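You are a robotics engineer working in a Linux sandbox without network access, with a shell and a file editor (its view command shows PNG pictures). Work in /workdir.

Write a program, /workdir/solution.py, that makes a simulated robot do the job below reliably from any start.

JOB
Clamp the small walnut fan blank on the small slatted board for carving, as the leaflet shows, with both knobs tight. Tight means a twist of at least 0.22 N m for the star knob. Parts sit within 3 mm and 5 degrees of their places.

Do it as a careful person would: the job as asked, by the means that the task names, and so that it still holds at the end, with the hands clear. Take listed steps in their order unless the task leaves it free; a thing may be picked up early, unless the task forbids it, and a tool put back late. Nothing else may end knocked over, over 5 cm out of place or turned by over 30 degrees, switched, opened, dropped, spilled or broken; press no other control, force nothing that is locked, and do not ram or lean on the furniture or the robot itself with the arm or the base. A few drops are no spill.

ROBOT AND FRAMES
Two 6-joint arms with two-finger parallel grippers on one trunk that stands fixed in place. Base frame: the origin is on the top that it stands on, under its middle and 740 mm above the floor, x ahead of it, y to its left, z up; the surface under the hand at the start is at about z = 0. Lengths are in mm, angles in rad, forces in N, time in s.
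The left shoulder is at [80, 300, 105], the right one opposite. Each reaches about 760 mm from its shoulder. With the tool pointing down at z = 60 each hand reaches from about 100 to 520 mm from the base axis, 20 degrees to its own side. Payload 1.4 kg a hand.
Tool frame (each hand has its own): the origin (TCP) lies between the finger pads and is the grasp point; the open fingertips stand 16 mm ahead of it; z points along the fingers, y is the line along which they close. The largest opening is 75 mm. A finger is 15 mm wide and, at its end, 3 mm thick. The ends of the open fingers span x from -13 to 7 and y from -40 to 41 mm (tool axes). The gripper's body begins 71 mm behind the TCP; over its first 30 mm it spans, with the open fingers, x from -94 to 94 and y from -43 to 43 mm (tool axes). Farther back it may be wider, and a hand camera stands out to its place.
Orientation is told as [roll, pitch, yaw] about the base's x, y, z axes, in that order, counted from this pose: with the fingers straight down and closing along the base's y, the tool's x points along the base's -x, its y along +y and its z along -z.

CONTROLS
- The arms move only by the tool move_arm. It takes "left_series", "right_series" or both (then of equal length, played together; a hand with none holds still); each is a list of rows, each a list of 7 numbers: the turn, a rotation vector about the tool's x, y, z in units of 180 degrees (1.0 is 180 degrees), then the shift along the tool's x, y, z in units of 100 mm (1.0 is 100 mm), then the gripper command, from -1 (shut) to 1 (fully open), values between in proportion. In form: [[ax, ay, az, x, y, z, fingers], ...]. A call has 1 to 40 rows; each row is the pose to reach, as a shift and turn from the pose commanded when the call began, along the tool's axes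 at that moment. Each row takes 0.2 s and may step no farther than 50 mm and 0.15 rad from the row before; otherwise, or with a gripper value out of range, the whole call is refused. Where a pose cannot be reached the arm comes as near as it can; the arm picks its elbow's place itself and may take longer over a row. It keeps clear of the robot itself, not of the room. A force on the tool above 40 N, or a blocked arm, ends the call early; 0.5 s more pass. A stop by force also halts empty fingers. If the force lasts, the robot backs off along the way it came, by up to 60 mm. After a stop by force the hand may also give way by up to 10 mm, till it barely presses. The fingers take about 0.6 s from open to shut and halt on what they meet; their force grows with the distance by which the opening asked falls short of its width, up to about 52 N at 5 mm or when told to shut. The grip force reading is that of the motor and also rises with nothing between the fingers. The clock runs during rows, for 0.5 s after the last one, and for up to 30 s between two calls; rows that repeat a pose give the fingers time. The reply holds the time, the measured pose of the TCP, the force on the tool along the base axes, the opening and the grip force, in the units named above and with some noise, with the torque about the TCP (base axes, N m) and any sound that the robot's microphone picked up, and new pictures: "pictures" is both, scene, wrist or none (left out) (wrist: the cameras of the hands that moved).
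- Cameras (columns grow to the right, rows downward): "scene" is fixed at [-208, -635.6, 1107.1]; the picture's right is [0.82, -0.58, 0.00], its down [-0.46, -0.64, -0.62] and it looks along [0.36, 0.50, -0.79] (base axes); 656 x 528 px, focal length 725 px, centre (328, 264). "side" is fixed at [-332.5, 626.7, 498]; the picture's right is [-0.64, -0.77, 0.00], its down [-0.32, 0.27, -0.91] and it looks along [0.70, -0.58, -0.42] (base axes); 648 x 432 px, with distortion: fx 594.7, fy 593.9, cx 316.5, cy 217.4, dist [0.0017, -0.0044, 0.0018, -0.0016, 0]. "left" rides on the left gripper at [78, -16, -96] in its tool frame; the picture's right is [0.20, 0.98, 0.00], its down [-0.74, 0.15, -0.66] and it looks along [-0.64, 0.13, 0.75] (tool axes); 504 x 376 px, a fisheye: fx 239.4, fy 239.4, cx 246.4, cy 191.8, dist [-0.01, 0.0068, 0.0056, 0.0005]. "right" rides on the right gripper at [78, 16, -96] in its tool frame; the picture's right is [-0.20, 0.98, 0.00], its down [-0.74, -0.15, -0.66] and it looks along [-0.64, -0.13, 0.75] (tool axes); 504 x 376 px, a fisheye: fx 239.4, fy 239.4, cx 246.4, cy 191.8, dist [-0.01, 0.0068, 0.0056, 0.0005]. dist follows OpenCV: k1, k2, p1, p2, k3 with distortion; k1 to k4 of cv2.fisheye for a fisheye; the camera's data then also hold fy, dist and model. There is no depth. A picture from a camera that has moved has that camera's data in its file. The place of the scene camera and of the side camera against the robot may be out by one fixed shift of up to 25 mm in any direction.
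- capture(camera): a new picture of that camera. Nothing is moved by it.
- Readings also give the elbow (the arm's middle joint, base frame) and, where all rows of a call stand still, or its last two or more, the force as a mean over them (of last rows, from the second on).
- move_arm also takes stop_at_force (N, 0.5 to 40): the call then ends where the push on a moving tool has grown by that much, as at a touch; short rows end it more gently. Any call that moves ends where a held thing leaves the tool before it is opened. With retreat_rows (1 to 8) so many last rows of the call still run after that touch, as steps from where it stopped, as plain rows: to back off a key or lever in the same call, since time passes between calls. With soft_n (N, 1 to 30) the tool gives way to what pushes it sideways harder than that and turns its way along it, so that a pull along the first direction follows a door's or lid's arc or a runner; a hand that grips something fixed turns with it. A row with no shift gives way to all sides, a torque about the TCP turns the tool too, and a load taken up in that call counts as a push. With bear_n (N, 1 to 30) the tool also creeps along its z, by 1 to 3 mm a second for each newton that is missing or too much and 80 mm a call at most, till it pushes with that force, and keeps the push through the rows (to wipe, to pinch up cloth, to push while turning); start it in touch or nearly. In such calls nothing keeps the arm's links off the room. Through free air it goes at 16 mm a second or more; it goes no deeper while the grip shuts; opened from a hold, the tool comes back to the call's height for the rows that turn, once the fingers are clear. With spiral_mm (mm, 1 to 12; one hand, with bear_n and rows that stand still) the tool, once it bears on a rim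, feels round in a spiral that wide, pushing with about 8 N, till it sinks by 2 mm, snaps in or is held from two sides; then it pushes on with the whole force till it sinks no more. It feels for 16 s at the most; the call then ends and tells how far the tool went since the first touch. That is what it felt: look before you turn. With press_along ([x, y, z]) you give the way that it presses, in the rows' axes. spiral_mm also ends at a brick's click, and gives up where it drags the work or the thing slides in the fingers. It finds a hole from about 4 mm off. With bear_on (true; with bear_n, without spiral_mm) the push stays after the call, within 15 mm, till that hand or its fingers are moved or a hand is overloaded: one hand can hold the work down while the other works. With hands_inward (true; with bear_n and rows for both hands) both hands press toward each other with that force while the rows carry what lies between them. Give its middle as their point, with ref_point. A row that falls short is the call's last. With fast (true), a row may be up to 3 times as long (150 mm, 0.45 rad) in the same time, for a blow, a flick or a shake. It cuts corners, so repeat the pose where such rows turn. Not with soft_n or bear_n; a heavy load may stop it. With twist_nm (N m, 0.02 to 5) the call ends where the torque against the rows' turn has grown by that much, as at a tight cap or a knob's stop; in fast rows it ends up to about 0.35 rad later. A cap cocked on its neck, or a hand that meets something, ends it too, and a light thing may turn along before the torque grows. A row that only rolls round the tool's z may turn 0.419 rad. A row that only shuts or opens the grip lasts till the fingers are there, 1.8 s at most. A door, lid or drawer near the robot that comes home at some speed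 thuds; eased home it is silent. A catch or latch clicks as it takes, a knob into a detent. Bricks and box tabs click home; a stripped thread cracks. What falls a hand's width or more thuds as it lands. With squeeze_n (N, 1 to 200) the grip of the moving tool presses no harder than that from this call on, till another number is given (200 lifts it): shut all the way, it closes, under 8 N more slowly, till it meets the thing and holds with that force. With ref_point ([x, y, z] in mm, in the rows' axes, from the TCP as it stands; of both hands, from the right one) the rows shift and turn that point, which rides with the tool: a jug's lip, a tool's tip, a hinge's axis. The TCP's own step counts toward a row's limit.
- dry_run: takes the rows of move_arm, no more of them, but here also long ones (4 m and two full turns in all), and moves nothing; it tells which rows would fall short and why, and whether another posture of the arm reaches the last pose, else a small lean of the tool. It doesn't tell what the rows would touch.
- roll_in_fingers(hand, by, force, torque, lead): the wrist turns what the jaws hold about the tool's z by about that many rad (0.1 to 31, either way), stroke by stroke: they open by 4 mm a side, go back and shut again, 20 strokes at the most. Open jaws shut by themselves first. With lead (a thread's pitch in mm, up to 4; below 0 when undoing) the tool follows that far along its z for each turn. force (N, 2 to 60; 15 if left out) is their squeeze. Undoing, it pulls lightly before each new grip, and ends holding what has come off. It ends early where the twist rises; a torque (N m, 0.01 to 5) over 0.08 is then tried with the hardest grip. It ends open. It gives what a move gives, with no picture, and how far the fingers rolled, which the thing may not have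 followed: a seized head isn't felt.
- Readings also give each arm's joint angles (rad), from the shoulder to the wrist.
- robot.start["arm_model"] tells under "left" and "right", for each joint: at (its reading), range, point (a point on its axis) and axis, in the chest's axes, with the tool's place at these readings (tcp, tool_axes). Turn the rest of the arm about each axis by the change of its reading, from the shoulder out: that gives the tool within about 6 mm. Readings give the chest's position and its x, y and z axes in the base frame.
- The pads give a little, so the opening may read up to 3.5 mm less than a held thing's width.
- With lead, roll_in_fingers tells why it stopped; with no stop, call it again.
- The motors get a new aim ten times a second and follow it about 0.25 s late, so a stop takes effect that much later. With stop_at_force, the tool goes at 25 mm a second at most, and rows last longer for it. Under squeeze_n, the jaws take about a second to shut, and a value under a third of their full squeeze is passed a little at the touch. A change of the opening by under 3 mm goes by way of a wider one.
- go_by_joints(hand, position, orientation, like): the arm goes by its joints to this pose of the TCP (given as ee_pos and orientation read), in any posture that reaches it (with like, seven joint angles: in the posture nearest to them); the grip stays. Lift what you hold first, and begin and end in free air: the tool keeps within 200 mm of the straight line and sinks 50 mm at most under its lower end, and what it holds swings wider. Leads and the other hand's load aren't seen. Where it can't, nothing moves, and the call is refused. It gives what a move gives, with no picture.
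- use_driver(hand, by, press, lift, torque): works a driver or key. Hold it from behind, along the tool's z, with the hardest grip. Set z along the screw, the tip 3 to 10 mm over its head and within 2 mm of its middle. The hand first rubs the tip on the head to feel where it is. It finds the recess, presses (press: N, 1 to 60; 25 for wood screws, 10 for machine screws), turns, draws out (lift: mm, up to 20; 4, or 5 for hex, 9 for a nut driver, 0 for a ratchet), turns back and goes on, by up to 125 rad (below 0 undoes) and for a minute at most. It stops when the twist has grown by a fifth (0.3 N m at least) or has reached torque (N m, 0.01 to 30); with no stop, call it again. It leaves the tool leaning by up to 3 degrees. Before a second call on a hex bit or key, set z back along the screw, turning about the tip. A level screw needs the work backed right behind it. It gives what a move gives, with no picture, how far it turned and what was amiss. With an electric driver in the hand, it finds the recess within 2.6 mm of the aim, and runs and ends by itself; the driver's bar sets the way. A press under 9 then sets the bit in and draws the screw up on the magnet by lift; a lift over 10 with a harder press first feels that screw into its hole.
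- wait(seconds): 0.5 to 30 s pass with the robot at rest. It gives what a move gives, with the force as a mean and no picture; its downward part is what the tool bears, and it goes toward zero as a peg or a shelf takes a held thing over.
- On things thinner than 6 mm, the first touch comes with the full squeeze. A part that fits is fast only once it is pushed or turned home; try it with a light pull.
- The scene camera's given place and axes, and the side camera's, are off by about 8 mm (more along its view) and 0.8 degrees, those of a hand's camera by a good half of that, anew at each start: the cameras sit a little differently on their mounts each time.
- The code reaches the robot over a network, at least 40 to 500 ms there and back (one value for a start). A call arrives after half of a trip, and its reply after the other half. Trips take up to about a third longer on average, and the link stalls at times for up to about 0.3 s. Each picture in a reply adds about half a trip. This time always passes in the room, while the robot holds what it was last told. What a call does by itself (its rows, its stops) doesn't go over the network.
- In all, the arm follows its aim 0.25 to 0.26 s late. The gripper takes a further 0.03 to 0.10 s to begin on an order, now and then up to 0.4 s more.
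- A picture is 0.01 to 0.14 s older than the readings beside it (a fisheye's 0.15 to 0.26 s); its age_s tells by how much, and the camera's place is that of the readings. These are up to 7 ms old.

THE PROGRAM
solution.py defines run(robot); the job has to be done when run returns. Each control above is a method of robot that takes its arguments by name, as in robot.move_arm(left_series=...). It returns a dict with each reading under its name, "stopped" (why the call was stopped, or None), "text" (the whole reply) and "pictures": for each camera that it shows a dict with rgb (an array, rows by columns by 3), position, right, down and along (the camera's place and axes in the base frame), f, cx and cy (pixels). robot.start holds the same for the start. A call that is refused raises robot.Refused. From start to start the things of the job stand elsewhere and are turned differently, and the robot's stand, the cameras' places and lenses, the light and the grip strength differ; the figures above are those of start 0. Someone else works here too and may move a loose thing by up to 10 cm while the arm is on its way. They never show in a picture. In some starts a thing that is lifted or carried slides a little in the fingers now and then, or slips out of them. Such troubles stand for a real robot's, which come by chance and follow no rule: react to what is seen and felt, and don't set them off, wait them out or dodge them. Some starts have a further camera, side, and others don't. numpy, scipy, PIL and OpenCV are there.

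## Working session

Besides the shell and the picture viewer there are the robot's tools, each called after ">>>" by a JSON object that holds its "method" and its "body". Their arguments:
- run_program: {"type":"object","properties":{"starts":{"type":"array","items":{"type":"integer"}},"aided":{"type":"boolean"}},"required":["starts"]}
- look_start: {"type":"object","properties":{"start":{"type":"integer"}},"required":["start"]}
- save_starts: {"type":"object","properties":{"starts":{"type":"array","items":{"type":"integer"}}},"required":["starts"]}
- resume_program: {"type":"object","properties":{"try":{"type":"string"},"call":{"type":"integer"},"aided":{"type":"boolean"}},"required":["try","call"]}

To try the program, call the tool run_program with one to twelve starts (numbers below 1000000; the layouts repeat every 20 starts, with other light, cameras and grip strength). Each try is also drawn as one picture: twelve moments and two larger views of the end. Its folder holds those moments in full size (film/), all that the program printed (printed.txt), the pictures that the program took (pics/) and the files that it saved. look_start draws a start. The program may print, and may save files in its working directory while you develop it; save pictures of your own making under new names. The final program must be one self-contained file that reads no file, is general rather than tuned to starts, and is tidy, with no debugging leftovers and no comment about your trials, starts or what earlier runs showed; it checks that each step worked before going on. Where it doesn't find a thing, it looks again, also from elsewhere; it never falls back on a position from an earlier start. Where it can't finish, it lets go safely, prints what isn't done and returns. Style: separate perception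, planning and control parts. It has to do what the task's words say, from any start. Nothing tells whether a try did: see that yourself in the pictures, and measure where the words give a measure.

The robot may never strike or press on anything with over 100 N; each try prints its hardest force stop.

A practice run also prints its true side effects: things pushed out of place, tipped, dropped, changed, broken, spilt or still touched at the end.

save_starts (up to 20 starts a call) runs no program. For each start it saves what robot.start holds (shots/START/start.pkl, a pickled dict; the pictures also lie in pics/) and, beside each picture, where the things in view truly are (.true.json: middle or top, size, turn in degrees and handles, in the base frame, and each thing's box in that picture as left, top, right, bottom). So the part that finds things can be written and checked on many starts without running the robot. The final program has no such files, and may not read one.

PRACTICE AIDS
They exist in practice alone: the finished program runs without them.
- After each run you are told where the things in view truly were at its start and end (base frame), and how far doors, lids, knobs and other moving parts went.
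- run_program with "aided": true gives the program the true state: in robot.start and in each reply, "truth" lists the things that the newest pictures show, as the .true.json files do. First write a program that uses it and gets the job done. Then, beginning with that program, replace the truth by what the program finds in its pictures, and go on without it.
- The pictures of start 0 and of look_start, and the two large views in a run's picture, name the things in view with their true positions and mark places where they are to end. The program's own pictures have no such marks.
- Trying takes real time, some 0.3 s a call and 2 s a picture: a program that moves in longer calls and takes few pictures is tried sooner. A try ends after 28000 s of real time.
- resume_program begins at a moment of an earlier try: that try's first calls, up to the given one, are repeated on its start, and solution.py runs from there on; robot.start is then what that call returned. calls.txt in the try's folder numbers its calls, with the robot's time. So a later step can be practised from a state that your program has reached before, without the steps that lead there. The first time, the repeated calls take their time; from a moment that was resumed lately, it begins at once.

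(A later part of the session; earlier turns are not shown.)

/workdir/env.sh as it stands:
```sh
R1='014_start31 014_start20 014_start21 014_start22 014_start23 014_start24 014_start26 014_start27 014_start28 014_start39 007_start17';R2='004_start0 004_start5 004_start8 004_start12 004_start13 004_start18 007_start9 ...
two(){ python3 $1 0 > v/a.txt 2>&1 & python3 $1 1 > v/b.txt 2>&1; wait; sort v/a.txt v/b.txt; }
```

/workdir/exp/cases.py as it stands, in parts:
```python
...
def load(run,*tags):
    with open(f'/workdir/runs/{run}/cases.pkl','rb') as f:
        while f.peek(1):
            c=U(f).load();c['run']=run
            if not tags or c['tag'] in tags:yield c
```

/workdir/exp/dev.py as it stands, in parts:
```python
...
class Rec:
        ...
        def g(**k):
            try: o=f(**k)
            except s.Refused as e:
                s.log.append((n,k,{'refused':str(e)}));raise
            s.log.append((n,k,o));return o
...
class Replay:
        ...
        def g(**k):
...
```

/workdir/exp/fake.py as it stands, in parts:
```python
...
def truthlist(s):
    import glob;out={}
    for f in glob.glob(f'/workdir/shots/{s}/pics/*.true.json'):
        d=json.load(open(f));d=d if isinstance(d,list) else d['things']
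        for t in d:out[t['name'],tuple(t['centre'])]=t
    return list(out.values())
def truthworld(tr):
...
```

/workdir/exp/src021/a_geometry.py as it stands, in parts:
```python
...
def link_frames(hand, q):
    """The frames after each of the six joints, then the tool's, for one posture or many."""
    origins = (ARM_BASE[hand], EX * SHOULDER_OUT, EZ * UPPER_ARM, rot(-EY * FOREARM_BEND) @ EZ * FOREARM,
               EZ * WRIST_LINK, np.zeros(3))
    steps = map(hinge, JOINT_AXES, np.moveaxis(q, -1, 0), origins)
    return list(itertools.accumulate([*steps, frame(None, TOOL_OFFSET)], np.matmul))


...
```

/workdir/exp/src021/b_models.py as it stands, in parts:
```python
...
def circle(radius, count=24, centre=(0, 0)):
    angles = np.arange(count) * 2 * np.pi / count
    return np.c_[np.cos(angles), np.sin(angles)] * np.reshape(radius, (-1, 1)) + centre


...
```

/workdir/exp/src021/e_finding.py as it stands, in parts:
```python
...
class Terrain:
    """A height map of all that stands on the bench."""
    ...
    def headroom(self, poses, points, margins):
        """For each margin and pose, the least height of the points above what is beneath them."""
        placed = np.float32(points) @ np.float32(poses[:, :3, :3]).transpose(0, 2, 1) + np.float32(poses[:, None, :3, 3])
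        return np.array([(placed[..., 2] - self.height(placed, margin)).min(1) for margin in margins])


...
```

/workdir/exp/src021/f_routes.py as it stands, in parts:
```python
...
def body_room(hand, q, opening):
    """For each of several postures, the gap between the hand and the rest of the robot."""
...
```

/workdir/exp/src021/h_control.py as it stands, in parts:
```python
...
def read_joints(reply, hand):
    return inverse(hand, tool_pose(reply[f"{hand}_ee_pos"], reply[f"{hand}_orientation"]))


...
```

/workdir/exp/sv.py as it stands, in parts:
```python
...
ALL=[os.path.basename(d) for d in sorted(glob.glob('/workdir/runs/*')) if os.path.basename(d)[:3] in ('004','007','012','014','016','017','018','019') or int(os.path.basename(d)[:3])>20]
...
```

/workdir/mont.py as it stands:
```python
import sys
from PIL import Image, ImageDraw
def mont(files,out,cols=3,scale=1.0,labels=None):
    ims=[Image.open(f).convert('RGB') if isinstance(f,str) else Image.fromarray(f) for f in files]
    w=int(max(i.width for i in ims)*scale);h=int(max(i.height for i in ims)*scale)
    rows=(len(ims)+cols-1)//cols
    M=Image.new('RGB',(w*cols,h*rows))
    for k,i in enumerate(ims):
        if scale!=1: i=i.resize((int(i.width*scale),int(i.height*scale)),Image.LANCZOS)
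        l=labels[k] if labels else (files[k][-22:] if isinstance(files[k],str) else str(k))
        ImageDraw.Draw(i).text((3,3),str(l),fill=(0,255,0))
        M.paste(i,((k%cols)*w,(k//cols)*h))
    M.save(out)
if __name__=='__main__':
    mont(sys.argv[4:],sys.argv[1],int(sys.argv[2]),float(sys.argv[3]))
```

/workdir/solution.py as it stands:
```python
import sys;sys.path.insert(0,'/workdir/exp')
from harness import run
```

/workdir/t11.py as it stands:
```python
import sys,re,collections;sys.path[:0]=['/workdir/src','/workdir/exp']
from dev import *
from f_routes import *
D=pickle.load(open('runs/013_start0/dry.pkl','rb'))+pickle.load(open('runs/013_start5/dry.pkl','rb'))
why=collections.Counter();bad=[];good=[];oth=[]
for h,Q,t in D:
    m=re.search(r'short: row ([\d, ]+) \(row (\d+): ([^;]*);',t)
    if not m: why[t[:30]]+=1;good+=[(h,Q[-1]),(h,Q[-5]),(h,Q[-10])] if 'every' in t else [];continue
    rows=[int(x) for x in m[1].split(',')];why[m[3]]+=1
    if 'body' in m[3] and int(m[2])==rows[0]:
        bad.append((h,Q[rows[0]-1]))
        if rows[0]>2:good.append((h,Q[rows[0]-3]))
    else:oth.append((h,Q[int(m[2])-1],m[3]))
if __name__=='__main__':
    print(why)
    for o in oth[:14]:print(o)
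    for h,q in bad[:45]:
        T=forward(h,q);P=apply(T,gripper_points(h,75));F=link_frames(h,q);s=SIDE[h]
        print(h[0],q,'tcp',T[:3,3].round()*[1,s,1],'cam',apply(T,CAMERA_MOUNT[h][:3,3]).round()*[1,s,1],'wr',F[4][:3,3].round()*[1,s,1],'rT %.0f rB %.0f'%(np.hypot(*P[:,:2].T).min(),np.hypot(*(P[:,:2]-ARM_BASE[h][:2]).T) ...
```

```bash
cd /workdir && cat exp/harness.py; cat src/g_grasps.py
```

```text
"runs src/k_job with logging to dbg.txt, overlays and log.pkl"
import sys,os,time;os.environ['OMP_NUM_THREADS']=os.environ['OPENBLAS_NUM_THREADS']='1'
sys.path[:0]=['/workdir/src','/workdir/exp']
from fake import *
import k_job,j_handling,i_survey,e_finding,traceback
from k_job import *
from dev import Rec,Replay
cv2.setNumThreads(1)
class S:r=None;n=0;job=None;mute=False;out='.'
def now():
    return next(o['t'] for _,_,o in S.r.log[::-1] if 't' in o)
def say(*a):
    with open(S.out+'/dbg.txt','a') as f:print('%d t%.0f'%(len(S.r.log)-1,now()),*a,file=f)
def r1(x):return str(np.round(np.array(x,float),1).tolist()).replace(', ',' ')
def deg(T):return r1(pose_step(T)*[1,1,1,57.3,57.3,57.3])
def st(arm):
    r=arm.reply;h=arm.hand;return 'F%s w%.1f'%(r1(r[h+'_force']),arm.opening)
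def extra(r):return [l for l in r['text'].split('\n') if not l.startswith(('t:','stops so far','left_','right_','chest','left j','right j'))]
def vs(k,pose):
    c=apply(pose,k.shape.centre);tr=next((o['truth'] for _,_,o in S.r.log[::-1] if o.get('truth')),[]);t=[t for t in tr if KINDS.get(t['name']) is k]
    s='%s T%d y%d'%(r1(c),np.degrees(np.arccos(np.clip(pose[2,2],-1,1))),np.degrees(yaw_of(pose)))
    if t:t=min(t,key=lambda t:np.linalg.norm(t['centre']-c));s+=' err%s T%d y%d'%(r1(c-t['centre']),t['tilt'],t['yaw'])
    return s
def pic(v,k,pose,tag):
    if not S.mute:cv2.imwrite(f'{S.out}/o{len(S.r.log)-1:03d}_{tag}.jpg',overlay(v,[(k.shape,pose),(BOARD,S.job.shop.board)],2)[...,::-1])
def after(obj,name,fn):
    f=getattr(obj,name)
    def g(*a,**k):
        o=f(*a,**k);fn(o,*a,**k);return o
    setattr(obj,name,g)
def before(obj,name,fn):
    f=getattr(obj,name)
    def g(*a,**k):
        fn(*a,**k);return f(*a,**k)
    setattr(obj,name,g)
def fitlog(tag):
    def g(f,k,pose,views,*a):say(' ',tag,k.name,len(views),'q%.2f/%d'%(f.quality,f.support),'moved',r1(apply(f.pose,k.shape.centre)-apply(pose,k.shape.centre)),vs(k,f.pose));pic(views[-1],k,f.pose,tag)
    return g
after(j_handling,'refine_part',fitlog('sight'));after(k_job,'refine_part',fitlog('check'))
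after(k_job,'in_place',lambda o,k,p,pl,*a:say('   inplace',o,r1(apply(inv(pl)@p,k.shape.centre)-k.shape.centre),r1(np.degrees(rotvec(inv(pl)@p)))))
after(j_handling,'find_in_hand',lambda o,k,v,h,s:(say('  inhand q%.2f/%d'%(o[0].quality,o[0].support),deg(inv(v.tool)@o[0].pose@inv(h)),vs(k,o[0].pose),'SLID'*o[1]),pic(v,k,o[0].pose,'hand')))
after(k_job,'plan_transfer',lambda o,p:say('PLAN',o[0].kind.name,o[1].hand,'goal',o[1].goal,'cost%.1f'%o[1].cost,'g',r1(o[1].grasp.tool[:3,3]),r1(o[1].grasp.tool[:3,2]),'w',o[1].grasp.width,o[1].opening,'from',vs(o[0].kind,o[1].start).split(' err')[0],'to',vs(o[0].kind,o[1].end).split(' err')[0]))
after(k_job,'plan_stroke',lambda o,*a:say('STROKE',o.hand,round(np.degrees(o.span)),r1(o.grasp.tool[:3,3]),r1(o.grasp.tool[:3,2])))
(lambda *a:0)(e_finding,'identify',lambda f,k,p,*a:f and say('   ident',k.name,'q%.2f/%d'%(f.quality,f.support),vs(k,f.pose).split(' err')[0]))
after(Workshop,'anchor',lambda o,s,arm,v:say('   anchor',o,r1((arm.tool-inv(arm.trim)@arm.tool)[:3,3])))
after(Workshop,'survey',lambda o,s:say('SURVEY',r1(s.board[:2,3]),r1(np.degrees(yaw_of(s.board))),len(s.fixtures),[p.pose is not None and r1(p.centre) for p in s.parts]))
before(Workshop,'follow_board',lambda s:s.surveyed and say('BOARD MOVED',r1(s.board[:2,3]),r1(np.degrees(yaw_of(s.board)))))
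after(Workshop,'search',lambda o,s,p:say('FOUND',p.kind.name,vs(p.kind,p.pose)))
before(Workshop,'sweep',lambda s,a:s.surveyed and say('ANYWHERE'))
after(i_survey,'find_parts',lambda o,k,V,g,ot,n,c=None:say('  finds',k.name,c is not None and r1(c),*['e%.2f %s'%(f.evidence,vs(k,f.pose).split(' y')[0]) for f in o[:4]]))
after(i_survey,'plan_detour',lambda o,*a:say('DETOUR',o is not None and len(o)))
after(Arm,'steer',lambda o,a,*x:say('    steer',r1(o)))
before(Handling,'close_in',lambda h,g:say('  SPIRAL',r1(g[:3,3])))
after(Job,'clearing_for',lambda o,j,p:say('CLEARING',o and (o[0].kind.name,o[1].hand,vs(o[0].kind,o[1].end))))
after(Arm,'call',lambda o,a,c,**k:extra(a.reply) and 'spiral_mm' not in k and say('  NOTE',extra(a.reply)))
after(Handling,'grip',lambda o,h,*a:say('  gripped',st(h.arm)))
after(Handling,'height_over',lambda o,h,p:say('    at',r1((h.arm.tool@h.held-p)[:3,3]),st(h.arm)))
for n in ('slip_on','slip_in_fan'):after(Handling,n,lambda o,h,p:say('  home',o))
after(Handling,'start_thread',lambda o,h,p,span:say('  thread',o,round(np.degrees(span))))
TW=[]
after(Handling,'turn_about',lambda o,h,*a:TW.append(round(h.arm.twist*100)))
after(Handling,'wind',lambda o,h,s,a,b:(say('   wind',round(np.degrees(a-o)),h.part.tight,*TW),TW.clear()))
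before(Mishap,'__init__',lambda s,*a:say('MISHAP',*a))
after(Job,'__init__',lambda o,s,r:setattr(S,'job',s))
import cases
def keep(tag):
    return lambda o,*a:cases.add(S.out+'/cases.pkl',dict(tag=tag,n=len(S.r.log)-1,args=a,out=o,truth=[t for _,_,o in S.r.log[-14:][::-1] for t in o.get('truth') or []]))
after(j_handling,'refine_part',keep('sight'));after(k_job,'refine_part',keep('check'));after(j_handling,'find_in_hand',keep('hand'));after(i_survey,'find_parts',keep('find'))
before(TransferPlanner,'__init__',lambda s,*a:keep('plan')(None,*a))
def run(robot,replay=None):
    S.r=Rec(Replay(*replay,robot) if replay else robot)
    try:k_job.run(S.r);say('END',S.job.undone(),'cpu%.0f'%time.process_time())
    except SystemExit as e:print(e)
    except Exception:say('CRASH',traceback.format_exc());raise
    finally:
        if robot:S.r.save()
from f_routes import *

# =============================================================================
# Planning: how to hold a part, and where to set it down for another hold
# =============================================================================

HOVER, FINGER_ROOM = 36.0, 50.0
REGRASP_COST = 4.0
PICK_GAPS, RELEASE_GAP = (22.0, 11.0, 9.0), 11.0
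LOBE, STROKE_OPENING = np.pi / 3, 50.0


@dataclass
class Grasp:
    """The tool's pose in a part's frame; fitting tells whether the part can be fitted so."""
    tool: np.ndarray
    width: float
    cost: float
    fitting: bool


def pinches(kind, point, across, width, cost, fitting_lean, depths=(4, 9, 12), leans=range(-180, 180, 10), back=0):
    """Grasps that close on a point along one line, leaning (degrees) about that line."""
    straight = -EZ if abs(across[2]) < 0.5 else EY
    for sign, lean, depth in itertools.product((1, -1), leans, depths):
        y = sign * np.asarray(across, float)
        z = rot(y * np.radians(lean)) @ straight
        R = np.c_[np.cross(y, z), y, z]
        tool = frame(R, point - R @ [-back, 0, depth])
        if kind.shape.distance(apply(tool, gripper_points("left", width + 5))).min() > 1:
            yield Grasp(tool, width, cost + 0.25 * max(depth - 9, 0) + 0.03 * depth, abs(lean) <= fitting_lean)


@cache
def grasps_of(kind):
    if kind is DOG:
        families = [pinches(kind, EZ * z, EY, 24, cost, 70) for z, cost in ((28, 0), (32, 0.5), (24, 0.7))]
        families += [pinches(kind, EZ * 7, EY, 13.5, 0.5, -1, (9, 12)), pinches(kind, EZ * 3, EY, 13.5, 2, -1, (12,)),
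                     pinches(kind, EZ * DOG_LENGTH / 2, EZ, DOG_LENGTH, 1.5, -1, (7, 9), (0,))]
    elif kind is CLAMP:
        middle = CLAMP_HEIGHT - CLAMP_BAR / 2
        families = [pinches(kind, (x, 0, middle), EY, 22, abs(x) / 30, 60) for x in (-27, -13, 0, 15, 34)]
        families += [pinches(kind, (x, 0, middle - 4), EY, 22, 1.5, -1, (9, 12)) for x in (-24, 0, 25)]
        families += [pinches(kind, (x, y, middle), EZ, 12, 0.5 + abs(y) / 5, -1, (4, 9, 16) if y == 0 else (9,))
                     for x in (-8, 13, 34) for y in (-5, 0, 5)]
        families.append(pinches(kind, (-28, 0, CLAMP_HEIGHT / 2), EZ, 34, 1, -1, (9, 16)))
    elif kind is KNOB:
        star = EZ * (KNOB_HUB + KNOB_HEIGHT) / 2
        families = [pinches(kind, star, EY, 32, 0, 30), pinches(kind, star, EX, 36.6, 1, -1),
                    pinches(kind, EZ * 5, EX, 18.2, 1, -1, (12,))]
    else:
        radii = at_height(circle(1, 36)[1:18], 0)
        families = [pinches(kind, r * (FAN_INNER + FAN_OUTER) / 2 + EZ * FAN_HEIGHT / 2, r, 58, 2 * r[0] ** 2, 40,
                            (10,), range(-40, 41, 10), 5) for r in radii]
    return list(itertools.chain(*families))


@cache
def grasp_tools(kind):
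    """The tool's poses in the part's frame, by grasp and spin."""
    return kind.spins @ np.array([grasp.tool for grasp in grasps_of(kind)])[:, None]


def opening_for(grasp_width, gap):
    return min(grasp_width + gap, FULL_OPENING)


def rate_clearance(terrain, tools, points):
    """The cost of bringing the gripper's points so near to things; infinite where they touch."""
    costs = np.full(len(tools), np.inf)
    lowest = (tools[:, 2, :3] @ points[ConvexHull(points).vertices].T).min(1) + tools[:, 2, 3]
    for chunk in np.array_split(np.flatnonzero(lowest > 1.5), len(tools) // 500 + 1):
        tight, snug, wide = terrain.headroom(tools[chunk], points, (2, 6, 12))
        costs[chunk] = np.where(tight < 1.5, np.inf, 1 / tight.clip(1) + 1.2 * (snug < 1) + 0.4 * (wide < 1))
    return costs


def hovering(kind, poses, tools):
    """Tool poses above those that grasp a part, with the fingertips clear of its top."""
    tops = (poses[..., 2, :3] @ kind.shape.vertices.T).max(-1) + poses[..., 2, 3]
    above = np.array(tools)
    above[..., 2, 3] = np.maximum(tools[..., 2, 3] + HOVER, tops + 26)
    return above


def rate_tools(arm, terrain, tools, hovers, openings):
    """The cost of coming straight down to each tool pose; infinite where that cannot be done."""
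    shape, openings = tools.shape[:-2], np.broadcast_to(openings, tools.shape[:-2]).ravel()
    tools, hovers = tools.reshape(-1, 4, 4), hovers.reshape(-1, 4, 4)
    costs = np.full(len(tools), np.inf, np.float32)
    index = np.flatnonzero((tools[:, 2, 2] < -0.3) & (np.abs(tools[:, 2, 1]) < 0.55))
    index = index[joint_room(arm.rough_joints(tools[index])) > 0]
    for opening in np.unique(openings):
        same = index[openings[index] == opening]
        costs[same] = rate_clearance(terrain, tools[same], gripper_points(arm.hand, opening))
    clear = np.isfinite(costs)
    postures = [arm.joints(poses[clear]) for poses in (tools, hovers)]
    room = np.minimum(*map(joint_room, postures))
    body = np.minimum(*(body_room(arm.hand, np.nan_to_num(q), openings[clear]) for q in postures))
    costs[clear] += (np.where((room > 0.02) & (body > -4), 0.03 / room.clip(0.02) + 10 * np.exp(-body / 12), np.inf)
                     + 1.5 * (1 + tools[clear, 2, 2]) + 3 * np.abs(tools[clear, 2, 1]))
    return costs.reshape(shape)


def rate_grasps(arm, terrain, kind, poses, gap):
    """Costs by pose of the part, grasp and spin."""
    openings = np.array([[opening_for(grasp.width, gap)] for grasp in grasps_of(kind)])
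    costs = []
    for some in np.array_split(np.asarray(poses)[:, None, None], len(poses) // 10 + 1):
        tools = some @ grasp_tools(kind)
        costs.append(rate_tools(arm, terrain, tools, hovering(kind, some, tools), openings))
    return np.concatenate(costs)


def free_spots(terrain, kind, level, count):
    """A few points of one level, well spread, with room round them for a part and the hand."""
    grid = Terrain.GRID[::5, ::5].reshape(-1, 2)
    room = Terrain.CELL * ndimage.distance_transform_edt(abs(terrain.heights - level) < 1.5)[::5, ::5].ravel()
    reach = np.array([np.linalg.norm(grid - ARM_BASE[hand][:2], axis=1) for hand in HANDS])
    usable = ((room > min(kind.shape.radius + 10, 55)) & (grid[:, 0] > 135) & (np.abs(grid[:, 1]) < 350)
              & (abs(reach.min(0) - 290) < 130))
    merit = np.where(usable, room.clip(0, 70) - 0.12 * reach.max(0) + 0.2 * grid[:, 0].clip(0, 200), -np.inf)
    spots = []
    while len(spots) < count and np.isfinite(merit.max()):
        spots.append(np.r_[grid[merit.argmax()], level])
        merit[np.linalg.norm(grid - spots[-1][:2], axis=1) < 70] = -np.inf
    return spots


def stopovers_for(terrain, kind):
    """Pairs of poses: one in which the part may be set down, and the one in which it then rests."""
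    spots = free_spots(terrain, kind, 0, 6) + free_spots(terrain, kind, TRAY_TOP, 2)
    pairs = np.array([frame(None, spot) @ pair for spot in spots
                      for put, rest in (*zip(kind.downs, kind.downs), *kind.settlings)
                      for pair in zip(kind.headings(put, 12), itertools.cycle(kind.headings(rest, 12)))])
    pairs = pairs.reshape(-1, 2, 4, 4)
    return pairs[terrain.headroom(pairs[:, 0], kind.shape.edges[:, :3], (10,))[0] > -1.5]


@dataclass
class Transfer:
    """One pick and place. start and end are poses of the part, spun to suit the grasp.

    goal numbers the goal at which it ends, and is None for a stopover. cramped tells, from 0
    to 2, how little room the fingers have round the part.
    """
    hand: str
    grasp: Grasp
    opening: float
    start: np.ndarray
    end: np.ndarray
    goal: int
    cost: float
    cramped: int


class TransferPlanner:
    """Finds the cheapest chain of picks and places that brings a part to one of its goals.

    Picks that resemble one of the shunned tool poses cost more.
    """

    def __init__(self, arms, terrain, kind, pose, goals, shunned=()):
        self.arms, self.terrain, self.kind, self.grasps = arms, terrain, kind, grasps_of(kind)
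        self.pose, self.goals, self.ends = pose, goals, list(goals)
        self.holding = np.array([grasp.cost for grasp in self.grasps])
        # As a last resort, the tapered fingers are slipped into gaps that are barely wide enough.
        shaved = Terrain(heights=ndimage.grey_erosion(terrain.heights, 3))
        self.picking = np.concatenate([self._rate(ground, [pose], gap) + cost for ground, gap, cost
                                       in zip((terrain, terrain, shaved), PICK_GAPS, (0, 1, 9))])
        tools = pose @ grasp_tools(kind)
        for tool in shunned:
            self.picking += 2 * (np.abs(tools[..., :3, 1] @ tool[:3, 1]) > 0.9) + (tools[..., :3, 2] @ tool[:3, 2] > 0.97)
        self.placing = self._rate(terrain, goals, RELEASE_GAP)
        self.placing[:, :, [not grasp.fitting for grasp in self.grasps]] = np.inf
        if kind is KNOB:
            free = np.isfinite(self.placing)
            self.placing += (3 - (free & np.roll(free, 1, 3)).sum(3, keepdims=True)).clip(0)

    def _rate(self, terrain, poses, gap):
        """Costs by pose, hand, grasp and spin."""
        return np.stack([rate_grasps(self.arms[hand], terrain, self.kind, poses, gap) for hand in HANDS], 1)

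    def add_stopovers(self):
        stopovers = stopovers_for(self.terrain, self.kind)
        if not len(stopovers):
            return
        poses, index = np.unique(np.concatenate(stopovers), axis=0, return_inverse=True)
        costs, (put, rest) = self._rate(self.terrain, poses, PICK_GAPS[0]), index.reshape(-1, 2).T
        finishing, putting, taking = self.placing.min((0, 3)), costs.min(3)[put], costs.min(3)[rest]
        wobbliness = (poses[rest, 2] @ [*self.kind.shape.centre, 1] - 28).clip(0) / 5 + 0.7 * (put != rest)
        onward = np.full(len(put), np.inf)
        for _ in range(4):
            held = np.minimum(finishing, (putting + onward[:, None, None]).min(0)) + self.holding
            onward = REGRASP_COST + wobbliness + (taking + held).min((1, 2))
        self.ends += list(poses[put])
        self.placing = np.concatenate([self.placing, costs[put] + onward[:, None, None, None]])

    def first_transfer(self):
        totals = self.picking.min((0, 3)) + self.holding + self.placing.min((0, 3))
        hand, grasp = np.unravel_index(totals.argmin(), totals.shape)
        (gap, first), (end, last) = (divmod(costs[:, hand, grasp].argmin(), self.kind.folds)
                                     for costs in (self.picking, self.placing))
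        return Transfer(HANDS[hand], self.grasps[grasp], opening_for(self.grasps[grasp].width, PICK_GAPS[gap]),
                        self.pose @ self.kind.spins[first], self.ends[end] @ self.kind.spins[last],
                        end if end < len(self.goals) else None, totals.min(), gap)


def plan_transfer(planners):
    """The key of the planner with the cheapest chain, and the first transfer of that chain."""
    if min(planner.first_transfer().cost for planner in planners.values()) > REGRASP_COST + 1.5:
        for planner in planners.values():
            planner.add_stopovers()
    return min(((key, planner.first_transfer()) for key, planner in planners.items()), key=lambda pair: pair[1].cost)


def plan_clearing(arms, terrain, kind, pose, point):
    """The transfer that sets a part down well away from a point; None if there is none."""
    ends = [end for end, _ in stopovers_for(terrain, kind) if kind.shape.distance(apply(inv(end), point)) > FINGER_ROOM]
    transfer = TransferPlanner(arms, terrain, kind, pose, ends).first_transfer() if ends else None
    return replace(transfer, goal=None) if transfer and np.isfinite(transfer.cost) else None


def widest_stroke(arm, terrain, knob, tool):
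    """The least and greatest turn of a knob's pose between which a tool fixed in its frame is free."""
    turns = np.radians(np.arange(-360, 360, 5))
    tools = knob @ np.array([flat_pose(0, 0, turn) for turn in turns]) @ tool
    runs, count = ndimage.label(np.isfinite(rate_tools(arm, terrain, tools, hovering(KNOB, knob, tools), STROKE_OPENING)))
    widest = turns[runs == 1 + np.bincount(runs)[1:].argmax()] if count else np.zeros(1)
    return widest[0], widest[-1]


@dataclass
class Stroke:
    """The hand grips the knob at the turn `last + span` from its seat's heading and turns it to `last`."""
    hand: str
    grasp: Grasp
    last: float
    span: float


def plan_stroke(arms, terrain, seat):
    """The hand and grasp that turn a knob farthest at a time."""
    strokes = []
    for hand, grasp in itertools.product(HANDS, grasps_of(KNOB)):
        if grasp.fitting:
            last, first = widest_stroke(arms[hand], terrain, seat, grasp.tool)
            strokes.append(Stroke(hand, grasp, last, (first - last + 1e-6) // LOBE * LOBE))
    return max(strokes, key=lambda stroke: stroke.span * (1 - 0.7 * abs(stroke.grasp.tool[2, 0])) - stroke.grasp.cost)
```

```bash
cd /workdir && . ./env.sh; grep -h NOTE runs/0{16,17,18,21}*/dbg.txt | sed 's/^[0-9]* t[0-9]* *//; s/[0-9.]\+/N/g' | cut -c1-150| sort | uniq -c | sort -rn | head -20; grep -l leant runs/*/dbg.txt runs/*/calls.txt; cat > t50.py <<'E'
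import sys;sys.path[:0]=['exp']
from sv import *
L=pickle.load(open('runs/021_start123/log.pkl','rb'))
for i in [*range(297,305),*range(320,328)]:
    n,k,o=L[i]
    if 'right_ee_pos' in o:
        q=read_joints(o,'right');F=link_frames('right',q)
        print(i,n,q,'tcp',F[-1][:3,3].round(),'elb',F[2][:3,3].round(),'wr',F[3][:3,3].round(),'body',body_room('right',q[None],o['right_gripper_width']),o['right_force'],[ (a,b) for a,b in o.items() if 'reach' in a or 'lean' in a])
E
python3 t50.py; sed -n 55,139p src/a_geometry.py
```

```text
      6 NOTE ['the right forearm leant on something, up to N N']
      2 NOTE ['stopped in row N (left hand): the held thing left the tool; the commanded pose is now the measured one']
runs/021_start123/dbg.txt
297 move_arm [ 1.61 -0.09  2.25  1.07  0.73 -1.5 ] tcp [195. -79. 114.] elb [  60. -304.  368.] wr [ 51. -67. 282.] body [27.17] [0.2, -1.8, -0.8] []
298 wait [ 1.61 -0.09  2.25  1.06  0.73 -1.5 ] tcp [195. -79. 114.] elb [  60. -305.  368.] wr [ 51. -68. 282.] body [27.17] [-0.1, -1.0, -0.4] []
300 move_arm [ 1.61  0.01  2.38  0.81  0.72 -1.5 ] tcp [194. -74.  61.] elb [  59. -278.  369.] wr [ 51. -67. 231.] body [12.1] [0.1, -1.0, -0.2] [('the right forearm leant on something, up to 4 N', '')]
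301 move_arm [ 1.6   0.05  2.4   0.73  0.71 -1.5 ] tcp [196. -72.  46.] elb [  59. -266.  369.] wr [ 54. -65. 217.] body [12.04] [2.5, -1.5, 3.4] [('the right forearm leant on something, up to 8 N', '')]
302 move_arm [ 1.59  0.07  2.42  0.69  0.71 -1.5 ] tcp [197. -72.  39.] elb [  59. -261.  368.] wr [ 55. -65. 210.] body [12.85] [4.0, -3.0, 3.3] [('right hand out of reach, approached as far as the arm can', "row 2 (row 2: the arm would meet the robot's body; short by 3.0 mm and 0.0 rad)"), ('the right forearm leant on something, up to 10 N', '')]
303 move_arm [ 1.61 -0.04  2.26  1.04  0.71 -1.51] tcp [194. -77.  99.] elb [  60. -291.  369.] wr [ 52. -59. 269.] body [20.23] [-0.3, 1.1, -1.9] [('the right forearm leant on something, up to 9 N', '')]
304 move_arm [ 1.63 -0.05  2.19  1.18  0.71 -1.5 ] tcp [189. -79. 119.] elb [  60. -292.  369.] wr [ 46. -54. 287.] body [23.68] [1.7, -2.8, -1.8] []
320 wait [ 1.61 -0.08  2.24  1.06  0.72 -1.49] tcp [194. -77. 113.] elb [  60. -302.  368.] wr [ 51. -65. 282.] body [25.84] [0.1, 0.2, 0.5] []
322 move_arm [ 1.6   0.03  2.36  0.82  0.72 -1.49] tcp [195. -73.  60.] elb [  59. -271.  369.] wr [ 52. -61. 229.] body [11.74] [0.3, 0.3, 1.4] []
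323 move_arm [ 1.6   0.07  2.39  0.74  0.72 -1.48] tcp [196. -71.  45.] elb [  59. -261.  368.] wr [ 54. -61. 215.] body [11.69] [1.1, -0.8, 1.9] [('the right forearm leant on something, up to 9 N', '')]
324 move_arm [ 1.59  0.09  2.4   0.72  0.72 -1.47] tcp [197. -72.  41.] elb [  59. -257.  368.] wr [ 55. -60. 211.] body [12.67] [4.4, -0.6, 4.5] [('the right forearm leant on something, up to 12 N', '')]
325 move_arm [ 1.59  0.09  2.4   0.72  0.72 -1.47] tcp [197. -72.  41.] elb [  59. -257.  368.] wr [ 55. -60. 211.] body [12.71] [3.9, 0.0, 4.1] [('right hand out of reach, approached as far as the arm can', "row 1 (row 1: the arm would meet the robot's body; short by 5.0 mm and 0.017 rad)"), ('the right forearm leant on something, up to 9 N', '')]
326 move_arm [ 1.61 -0.03  2.24  1.06  0.72 -1.46] tcp [193. -77. 101.] elb [  60. -288.  369.] wr [ 50. -56. 270.] body [19.34] [0.4, -0.6, -0.6] [('the right forearm leant on something, up to 8 N', '')]
327 move_arm [ 1.63 -0.04  2.19  1.19  0.72 -1.47] tcp [189. -81. 119.] elb [  59. -291.  369.] wr [ 45. -53. 286.] body [22.64] [1.7, -3.1, -1.3] []
def flat_pose(x, y, yaw, z=0.0):
    return frame(rot(EZ * yaw), (x, y, z))


def yaw_of(T):
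    return np.arctan2(T[1, 0], T[0, 0])


def shifted(T, shift):
    return frame(T[:3, :3], T[:3, 3] + shift)


def angle_between(a, b):
    return np.arccos(np.clip(unit(a) @ unit(b), -1, 1))


def step_pose(step):
    """The pose for a small step: three shifts, then a rotation vector."""
    return frame(rot(step[3:6]), step[:3])


def pose_step(T):
    return np.r_[T[:3, 3], rotvec(T)]


def carry_step(T):
    """The matrix that carries a small step from the frame T into its parent."""
    R = T[:3, :3]
    return np.block([[R, np.cross(T[:3, 3], R.T).T], [np.zeros((3, 3)), R]])


def tool_pose(position, angles):
    return frame(Rotation.from_euler("xyz", angles).as_matrix() @ TOOL_DOWN, position)


def tool_angles(T):
    return Rotation.from_matrix(T[:3, :3] @ TOOL_DOWN).as_euler("xyz")


ARM_BASE = {hand: np.array([60.0, 300.0 * SIDE[hand], 105.0]) for hand in HANDS}
SHOULDER_OUT, UPPER_ARM, FOREARM, FOREARM_BEND = 20.0, 264.0, 252.24, 0.24017
WRIST_LINK, TOOL_OFFSET = 74.0, np.array([44.0, 0.0, 166.2])
JOINT_LOW = np.array([-2.58, -1.535, 0.035, -1.535, -1.535, -2.059])
JOINT_HIGH = np.array([2.58, 2.059, 3.054, 1.535, 1.535, 2.059])
JOINT_AXES = (2, 1, 1, 1, 0, 2)


def hinge(axis, angle, origin):
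    """The frame at origin, turned about its axis of that number by one angle or by many."""
    T = np.zeros(np.shape(angle) + (4, 4)) + frame(None, origin)
    i, j = (axis + 1) % 3, (axis + 2) % 3
    T[..., i, i] = T[..., j, j] = np.cos(angle)
    T[..., j, i], T[..., i, j] = np.sin(angle), -np.sin(angle)
    return T


def link_frames(hand, q):
    """The frames after each of the six joints, then the tool's, for one posture or many."""
    origins = (ARM_BASE[hand], EX * SHOULDER_OUT, EZ * UPPER_ARM, rot(-EY * FOREARM_BEND) @ EZ * FOREARM,
               EZ * WRIST_LINK, np.zeros(3))
    steps = map(hinge, JOINT_AXES, np.moveaxis(q, -1, 0), origins)
    return list(itertools.accumulate([*steps, frame(None, TOOL_OFFSET)], np.matmul))


def forward(hand, q):
    return link_frames(hand, q)[-1]


def inverse(hand, T):
    """Elbow-up joint angles for one tool pose or many; NaN where the arm is too short."""
    R = T[..., :3, :3]
    x, y, z = np.moveaxis(T[..., :3, 3] - R @ TOOL_OFFSET - ARM_BASE[hand], -1, 0)
    swing = np.arctan2(y, x)
    cos, sin = np.cos(swing)[..., None], np.sin(swing)[..., None]
    ahead, across = cos * R[..., 0, :] + sin * R[..., 1, :], cos * R[..., 1, :] - sin * R[..., 0, :]
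    pitch = np.arctan2(ahead[..., 2], R[..., 2, 2]) % (2 * np.pi)
    lean = -np.arcsin(np.clip(across[..., 2], -1, 1))
    roll = np.arctan2(across[..., 0], across[..., 1])
    out = np.hypot(x, y) - SHOULDER_OUT - WRIST_LINK * np.sin(pitch)
    up = z - WRIST_LINK * np.cos(pitch)
    cosine = (out ** 2 + up ** 2 - UPPER_ARM ** 2 - FOREARM ** 2) / (2 * UPPER_ARM * FOREARM)
    bend = np.arccos(np.where(np.abs(cosine) < 1, cosine, np.nan))
    shoulder = np.arctan2(out, up) - np.arctan2(FOREARM * np.sin(bend), UPPER_ARM + FOREARM * cosine)
    elbow = bend + FOREARM_BEND
    return np.stack([swing, shoulder, elbow, pitch - shoulder - elbow, lean, roll], -1)
```

```bash
cd /workdir && ls runs/021_start123/film | head -20; ls runs/021_start123/pics | grep -E "^(000|29|30|31|32)" | grep png | tr '\n' ' '; python3 mont.py v/m.png 3 1 runs/021_start123/pics/000_s*.png $(ls runs/021_start123/film/*.png | sed -n 6,8p)
```

```text
00_0s.png
01_35s.png
02_77s.png
03_156s.png
04_223s.png
05_314s.png
06_446s.png
07_637s.png
08_875s.png
09_1022s.png
10_1196s.png
11_1333s.png
000_left.png 000_right.png 000_scene.png 000_side.png 294_right.png 297_right.png 301_right.png 306_right.png 311_right.png 322_right.png 325_right.png 328_right.png 
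```

View /workdir/v/m.png

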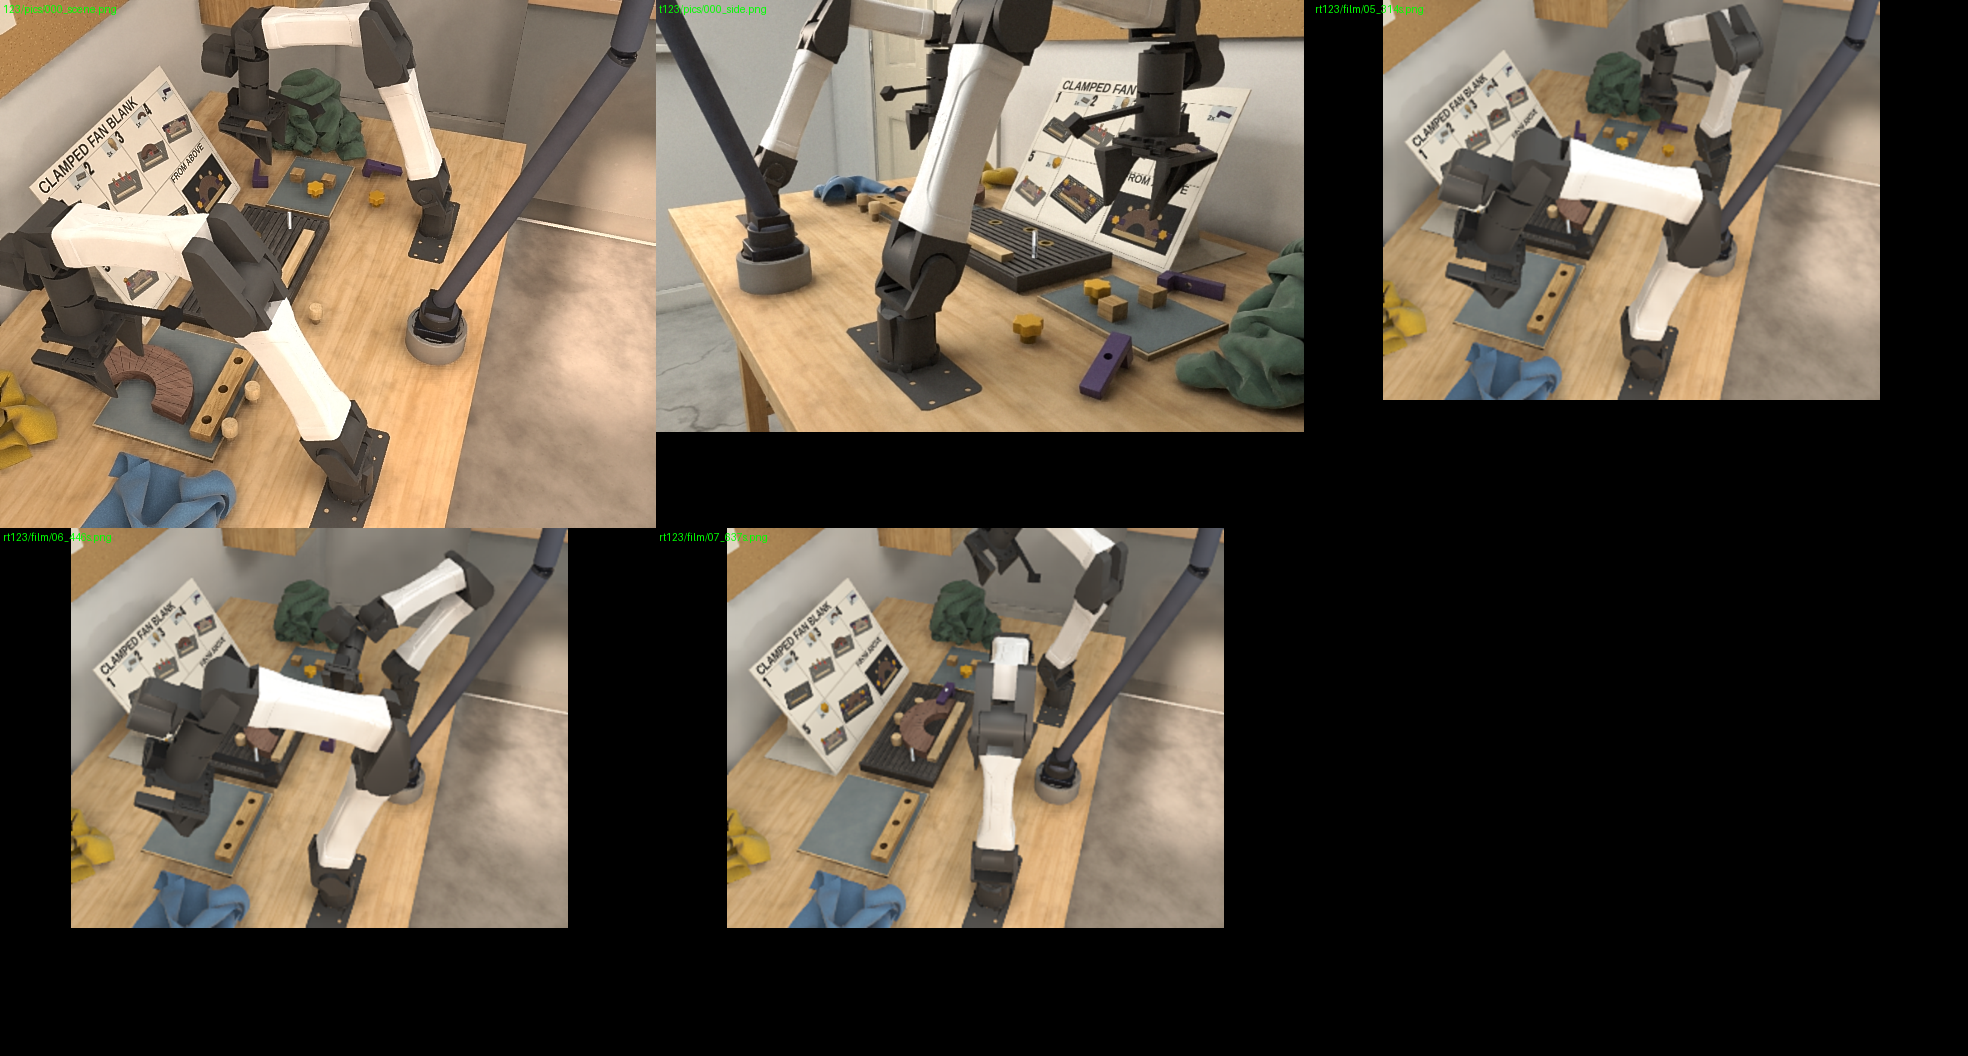

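```bash
cd /workdir && cat t44.py; cat runs/020_start0/solution.py; ls exp; ls runs/020_start0 runs/013_start0
```

```text
import t11,t43
from t43 import *
from scipy.optimize import minimize
M=np.array([-1,1,1,1,-1,-1]);A=np.array
L=[(h,q,75,1) for h,q in t11.bad]+[(h,q,75,-1) for h,q in t11.good]
for r in R.values():
    for key,op in (((1,1),75),((-.36,-.36),24)):
        n=r[key]
        if n is None:L.append((r['h'],r['Q'][-1],op,-1))
        elif n>8:L+=[(r['h'],r['Q'][n],op,1),(r['h'],r['Q'][n-2],op,-1)]
Q=A([q if h=='left' else q*M for h,q,_,_ in L]);op=A([l[2] for l in L]);y=A([l[3] for l in L]);new=np.arange(len(y))>=len(t11.bad)+len(t11.good)
k=(y>0)|(body_room('left',Q)<25);Q,op,y,new=Q[k],op[k],y[k],new[k];print(len(Q),(y>0).sum())
F=np.stack(link_frames('left',Q),1)
def seg(P,a,b):
    d=b-a;t=np.clip(((P-a)*d).sum(-1)/(d*d).sum(-1),0,1);return np.linalg.norm(P-a-t[...,None]*d,axis=-1)
def model(p):
    fing=p[:12].reshape(3,4);palm=p[12:20].reshape(2,4);one=p[20:28].reshape(2,4)
    S=np.vstack([fing,fing*[1,-1,1,1],palm,palm*[1,-1,1,1],one]);mv=np.r_[1,1,1,-1,-1,-1,np.zeros(6)]
    C=S[None,:,:3]+(op[:,None]/2*mv)[...,None]*EY
    P=np.concatenate([np.einsum('nij,nkj->nki',F[:,-1,:3,:3],C)+F[:,-1,None,:3,3],F[:,3,None,:3,3]],1);r=np.r_[S[:,3],p[28]]
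    o=p[29:]
    ob=[(A([o[0],0,0.]),A([o[0],0,o[1]]),o[2]),(A([o[0],0,o[1]]),A([o[3],0,600.]),o[4]),(A([60,300,-50.]),F[:,1,None,:3,3],o[5]),(F[:,1,None,:3,3],F[:,2,None,:3,3],o[6]),(A([60,-300,-50.]),A([78,-308,105.]),o[5]),
        (A([60,300-o[7],o[8]]),A([60,300+o[7],o[8]]),o[9]),(A([60,-300-o[7],o[8]]),A([60,-300+o[7],o[8]]),o[9])]
    return A([seg(P,a,b)-r-R for a,b,R in ob])
p0=A([0,2,8,7, -10,6,-18,16, -15,8,-48,24,  -15,14,-65,25, -68,14,-60,42,  82,-18,-105,18, -44,0,-175,27, 53,  5,58,48,-175,33,45,38,71,10,42.])
def loss(p,w):
    d=model(p);m=d.min((0,2));d=m-1*np.log(np.exp(-(d-m[:,None])/1).sum((0,2)))
    e=np.logaddexp(0,y*d/2.5)
    return (np.where(y>0,w*e,np.log1p(e/3)*3)).sum()+(((p-p0)/15)**2).sum()/2
p=minimize(loss,p0,args=(2,),method='L-BFGS-B',options=dict(maxiter=110,eps=1e-4)).x;print(p[:28].reshape(-1,4).round(),p[28:].round())
d=model(p.round());m=d.min((0,2))
for nm,s in (('old',~new),('new75',new&(op==75)),('new24',op==24)):
    print(nm,'bad',np.percentile(m[s&(y>0)],[0,5,25,50,75,95,99,100]),'good',np.percentile(m[s&(y<0)],[0,1,5,25,50]))
for i in np.argsort(-m*(y>0))[:6]:print(round(m[i]),op[i],tuple(map(int,np.unravel_index(d[:,i].argmin(),d[:,i].shape))),Q[i],F[i,-1,:3,3].round())
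for i in np.argsort(m*(y<0))[:6]:print(round(m[i]),op[i],tuple(map(int,np.unravel_index(d[:,i].argmin(),d[:,i].shape))),Q[i],F[i,-1,:3,3].round())
print(collections.Counter([int(d[:,i].min(0).argmin()) for i in np.flatnonzero(y>0)]),collections.Counter([int(d[:,i].min(1).argmin()) for i in np.flatnonzero(y>0)]))
import sys;sys.path.insert(0,'/workdir/exp')
from e5 import run
__pycache__
base.py
bfit.py
cal.py
cal2.py
cam0.py
cases.py
dev.py
e1.py
e2.py
e3.py
e4.py
e5.py
ed.py
fake.py
harness.py
hc.py
picws.py
poses.py
prep.py
solution019.py
src007
src012
src016
src017
src018
src021
sv.py
trial1.py
trial2.py
truecam.py
vis.py
ws.py
runs/013_start0:
calls.txt
dry.pkl
film
film.png
pics
printed.txt
solution.py

runs/020_start0:
calls.txt
dry.pkl
film
film.png
pics
printed.txt
solution.py
```

```bash
cd /workdir && . ./env.sh; cat exp/e5.py; cat > t55.py <<'E'
import sys;sys.path[:0]=['exp']
from sv import *
def seg(P,a,b):
    d=b-a;t=np.clip(((P-a)*d).sum(-1)/(d*d).sum(-1),0,1);return np.linalg.norm(P-a-t[...,None]*d,axis=-1)
MOT=np.array([(x,*c) for x in (-96,-66,-36) for c in circle(29,12,(0,74))])
out={}
for r in ALL:
    if r<'016' or not os.path.exists(f'runs/{r}/log.pkl'):continue
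    f=f'v/q_{r}.pkl'
    if not os.path.exists(f):
        L=pickle.load(open(f'runs/{r}/log.pkl','rb'))
        pickle.dump({h:np.array([np.r_[read_joints(o,h),o[h+'_gripper_width'],i] for i,(n,k,o) in enumerate(L) if 'left_ee_pos' in o]) for h in HANDS},open(f,'wb'))
    D=pickle.load(open(f,'rb'));g=Terrain(truthworld(truthlist(int(r.split('start')[1])%20))[1][1:]);o=[]
    for h,Q in D.items():
        F=link_frames(h,Q[:,:6])[3];P=np.einsum('nij,kj->nki',F[:,:3,:3],MOT)+F[:,None,:3,3]
        m=np.minimum(seg(P,np.array([5,0,50.]),np.array([-150,0,600.]))-30,seg(P,np.array([5,0,0.]),np.array([5,0,50.]))-50).min(1);t=g.headroom(F,MOT,(12,))[0]
        if m.min()<35:o.append(f'{h} mast '+str([(int(Q[i,7]),round(m[i])) for i in np.flatnonzero(m<35)][:14]))
        if t.min()<50:o.append(f'{h} terrain {t.min():.0f}@{Q[t.argmin(),7]:.0f}')
    if o:print(r,*o)
E
python3 t55.py
```

```text
import sys;sys.path[:0]=['/workdir/src','/workdir/exp']
from dev import *
from f_routes import joint_room,body_room
def run(robot):
    rng=np.random.default_rng(int(abs(robot.start['left_ee_pos'][0])*100));out=[]
    arms={h:A(robot,h) for h in HANDS}
    for h,a in arms.items():a.goq(np.array([.4*SIDE[h],-.3,1.5,1.4,0,0]),0)
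    C=[]
    while len(C)<220:
        h=HANDS[len(C)%2];a=arms[h]
        if rng.random()<.75:
            p=np.array([70,SIDE[h]*rng.uniform(170,430),rng.uniform(10,30)]);d=rot(EZ*rng.normal()*.3)@EX
        else:
            d=rot(EZ*SIDE[h]*rng.uniform(-.5,1))@EX;p=d*40+EZ*rng.uniform(10,30)
        ax=rng.uniform(0,6.28);R=rot(np.array([np.cos(ax),np.sin(ax),0])*rng.uniform(0,1.1))@rot(EZ*rng.uniform(0,6.28))@TOOL_DOWN
        if abs(R[2,1])>.35:continue
        Q=inverse(h,np.array([frame(R,p+d*s) for s in np.linspace(130,0,33)]))
        n=int(np.cumprod(joint_room(Q)>.02).sum())
        if n<20 or body_room(h,Q[:1])[0]<15 or body_room(h,Q[:13]).min()<0:continue
        Q=np.vstack([np.linspace(inverse(h,a.T),Q[0],9)[1:-1],Q[:n]])
        if body_room(h,Q[:8]).min()>12:C.append((h,Q))
    for actual,asked,cases in ((1,1,C),(1,-.36,C[:30]),(-.36,-.36,C)):
        for a in arms.values():a.g=actual;a.play([a.T]*5)
        for k,(h,Q) in enumerate(cases):
            try:o=robot.dry_run(**{h+'_series':[row(arms[h].T,forward(h,x),asked) for x in Q]})
            except robot.Refused as e:o={'text':'REFUSED '+str(e)}
            out.append((k,actual,asked,h,Q,o['text']))
    pickle.dump(out,open('dry.pkl','wb'))
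    for o in out[:2]:print(o[-1][:400])
016_start40 left mast [(325, 31), (326, 31), (609, 20), (610, 20)] right terrain 8@949
016_start41 left mast [(606, 11), (607, 10)] left terrain -13@554
016_start46 right terrain 22@229
016_start47 left mast [(239, 32), (240, 32)] right terrain 45@398
016_start48 right terrain -15@231
017_start45 left mast [(200, 30), (201, 30)]
017_start51 right terrain -11@188
017_start63 right mast [(322, 21), (323, 11), (324, 8), (325, 8), (327, 8), (328, 27)] right terrain 45@609
018_start54 right terrain 17@263
018_start56 right mast [(478, 33), (479, 33)]
018_start59 left terrain 33@265
021_start108 right terrain -29@192
021_start119 left terrain 40@197
021_start120 right terrain 43@272
021_start123 right mast [(297, 26), (298, 26), (300, 13), (301, 11), (302, 11), (303, 22), (304, 20), (305, 28), (319, 27), (320, 26), (322, 13), (323, 11), (324, 11), (325, 11)]
```

```bash
cd /workdir && cat v/new54.txt; grep -n "body_room" src/*.py t17.py t46.py t47.py; cat t17.py
```

```text
src/f_routes.py:33:def body_room(hand, q, opening):
src/f_routes.py:82:        body = body_room(arm.hand, route, opening)
src/f_routes.py:119:            & (body_room(arm.hand, joints, FULL_OPENING) > 28))
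src/g_grasps.py:99:    body = np.minimum(*(body_room(arm.hand, np.nan_to_num(q), openings[clear]) for q in postures))
t47.py:21:            b=body_room(h,q[k],op[k]);qh=arms[h].joints(hovering(kind,P,tools[k]));bh=np.where(joint_room(qh)>.02,body_room(h,np.nan_to_num(qh),op[k]),-99);o+=' body %.0f with hover %.0f'%(b.max(),np.minimum(b,bh).max())
import sys;sys.path.insert(0,'exp')
from ws import *
w,V,S,tr=load('012_start0');cloth=find_cloth(S,w.fixtures[:2]);del V,S
rng=np.random.default_rng(int(sys.argv[1]))
for s in map(int,sys.argv[2:]):
    T=truthlist(s);B,fix,parts=truthworld(T);c=next(t['centre'] for t in T if t['name']=='green t-shirt')
    cl=ndimage.shift(cloth,(np.array(c[:2])-[408,-460])/2,order=0)
    arms={h:ArmModel(h) for h in HANDS}
    for a in arms.values():a.values[6:12]=rng.normal(size=6)*a.SPREAD[6:12]
    out=[];t0=time.time()
    for kind in (DOG,FAN,CLAMP,KNOB):
        loose=[i for i,p in enumerate(parts) if p[0] is kind];goals=[B@p for p in kind.places];n=0
        while loose:
            terr=lambda i:Terrain(fix+[(k.shape,p) for j,(k,p) in enumerate(parts) if j!=i],cl)
            i,t=plan_transfer({i:TransferPlanner(arms,terr(i),kind,parts[i][1],goals) for i in loose});n+=1
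            s_=kind.name.split()[-1][:2]+t.hand[0].upper()+'%.1f'%t.cost
            if np.isinf(t.cost) or n>9:out.append(s_+str(apply(parts[i][1],kind.shape.centre).round()));t.goal=0;t.end=goals[0]
            else:
                a=arms[t.hand];q0,q1=[a.joints(shifted(p@t.grasp.tool,EZ*HOVER)) for p in (t.start,t.end)];P=mirrored(PARK,t.hand)
                if plan_route(a,terr(-1),t.opening,np.zeros((0,3)),P,q0) is None:s_+='!in'
                if plan_route(a,terr(i),t.grasp.width,apply(inv(t.grasp.tool),kind.shape.edges[::3,:3]),q0,q1) is None:s_+='!carry'
                parts[i][1]=t.end
                if plan_route(a,terr(-1),t.opening,np.zeros((0,3)),q1,P) is None:s_+='!out'
                out.append(s_)
            if t.goal is None:
                e=t.end
                for put,rest in kind.settlings:
                    for sp in kind.spins:
                        if angle_between(-(e@sp)[2,:3],put)<.02:e=next(frame(None,(e@sp-a_)[:3,3])@b_ for a_,b_ in zip(kind.headings(put,12),itertools.cycle(kind.headings(rest,12))) if np.abs((a_-e@sp)[:3,:3]).max()<.03);break
                parts[i][1]=e;out[-1]+='>'
            else:
                parts[i][1]=t.end;goals.pop(t.goal);loose.remove(i)
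                if kind is KNOB:k=plan_stroke(arms,terr(i),shifted(t.end,EZ*4));out[-1]+='(%s%d)'%(k.hand[0],round(np.degrees(k.span)))
    print(s,*out,'%.0fs'%(time.time()-t0),flush=True)
```

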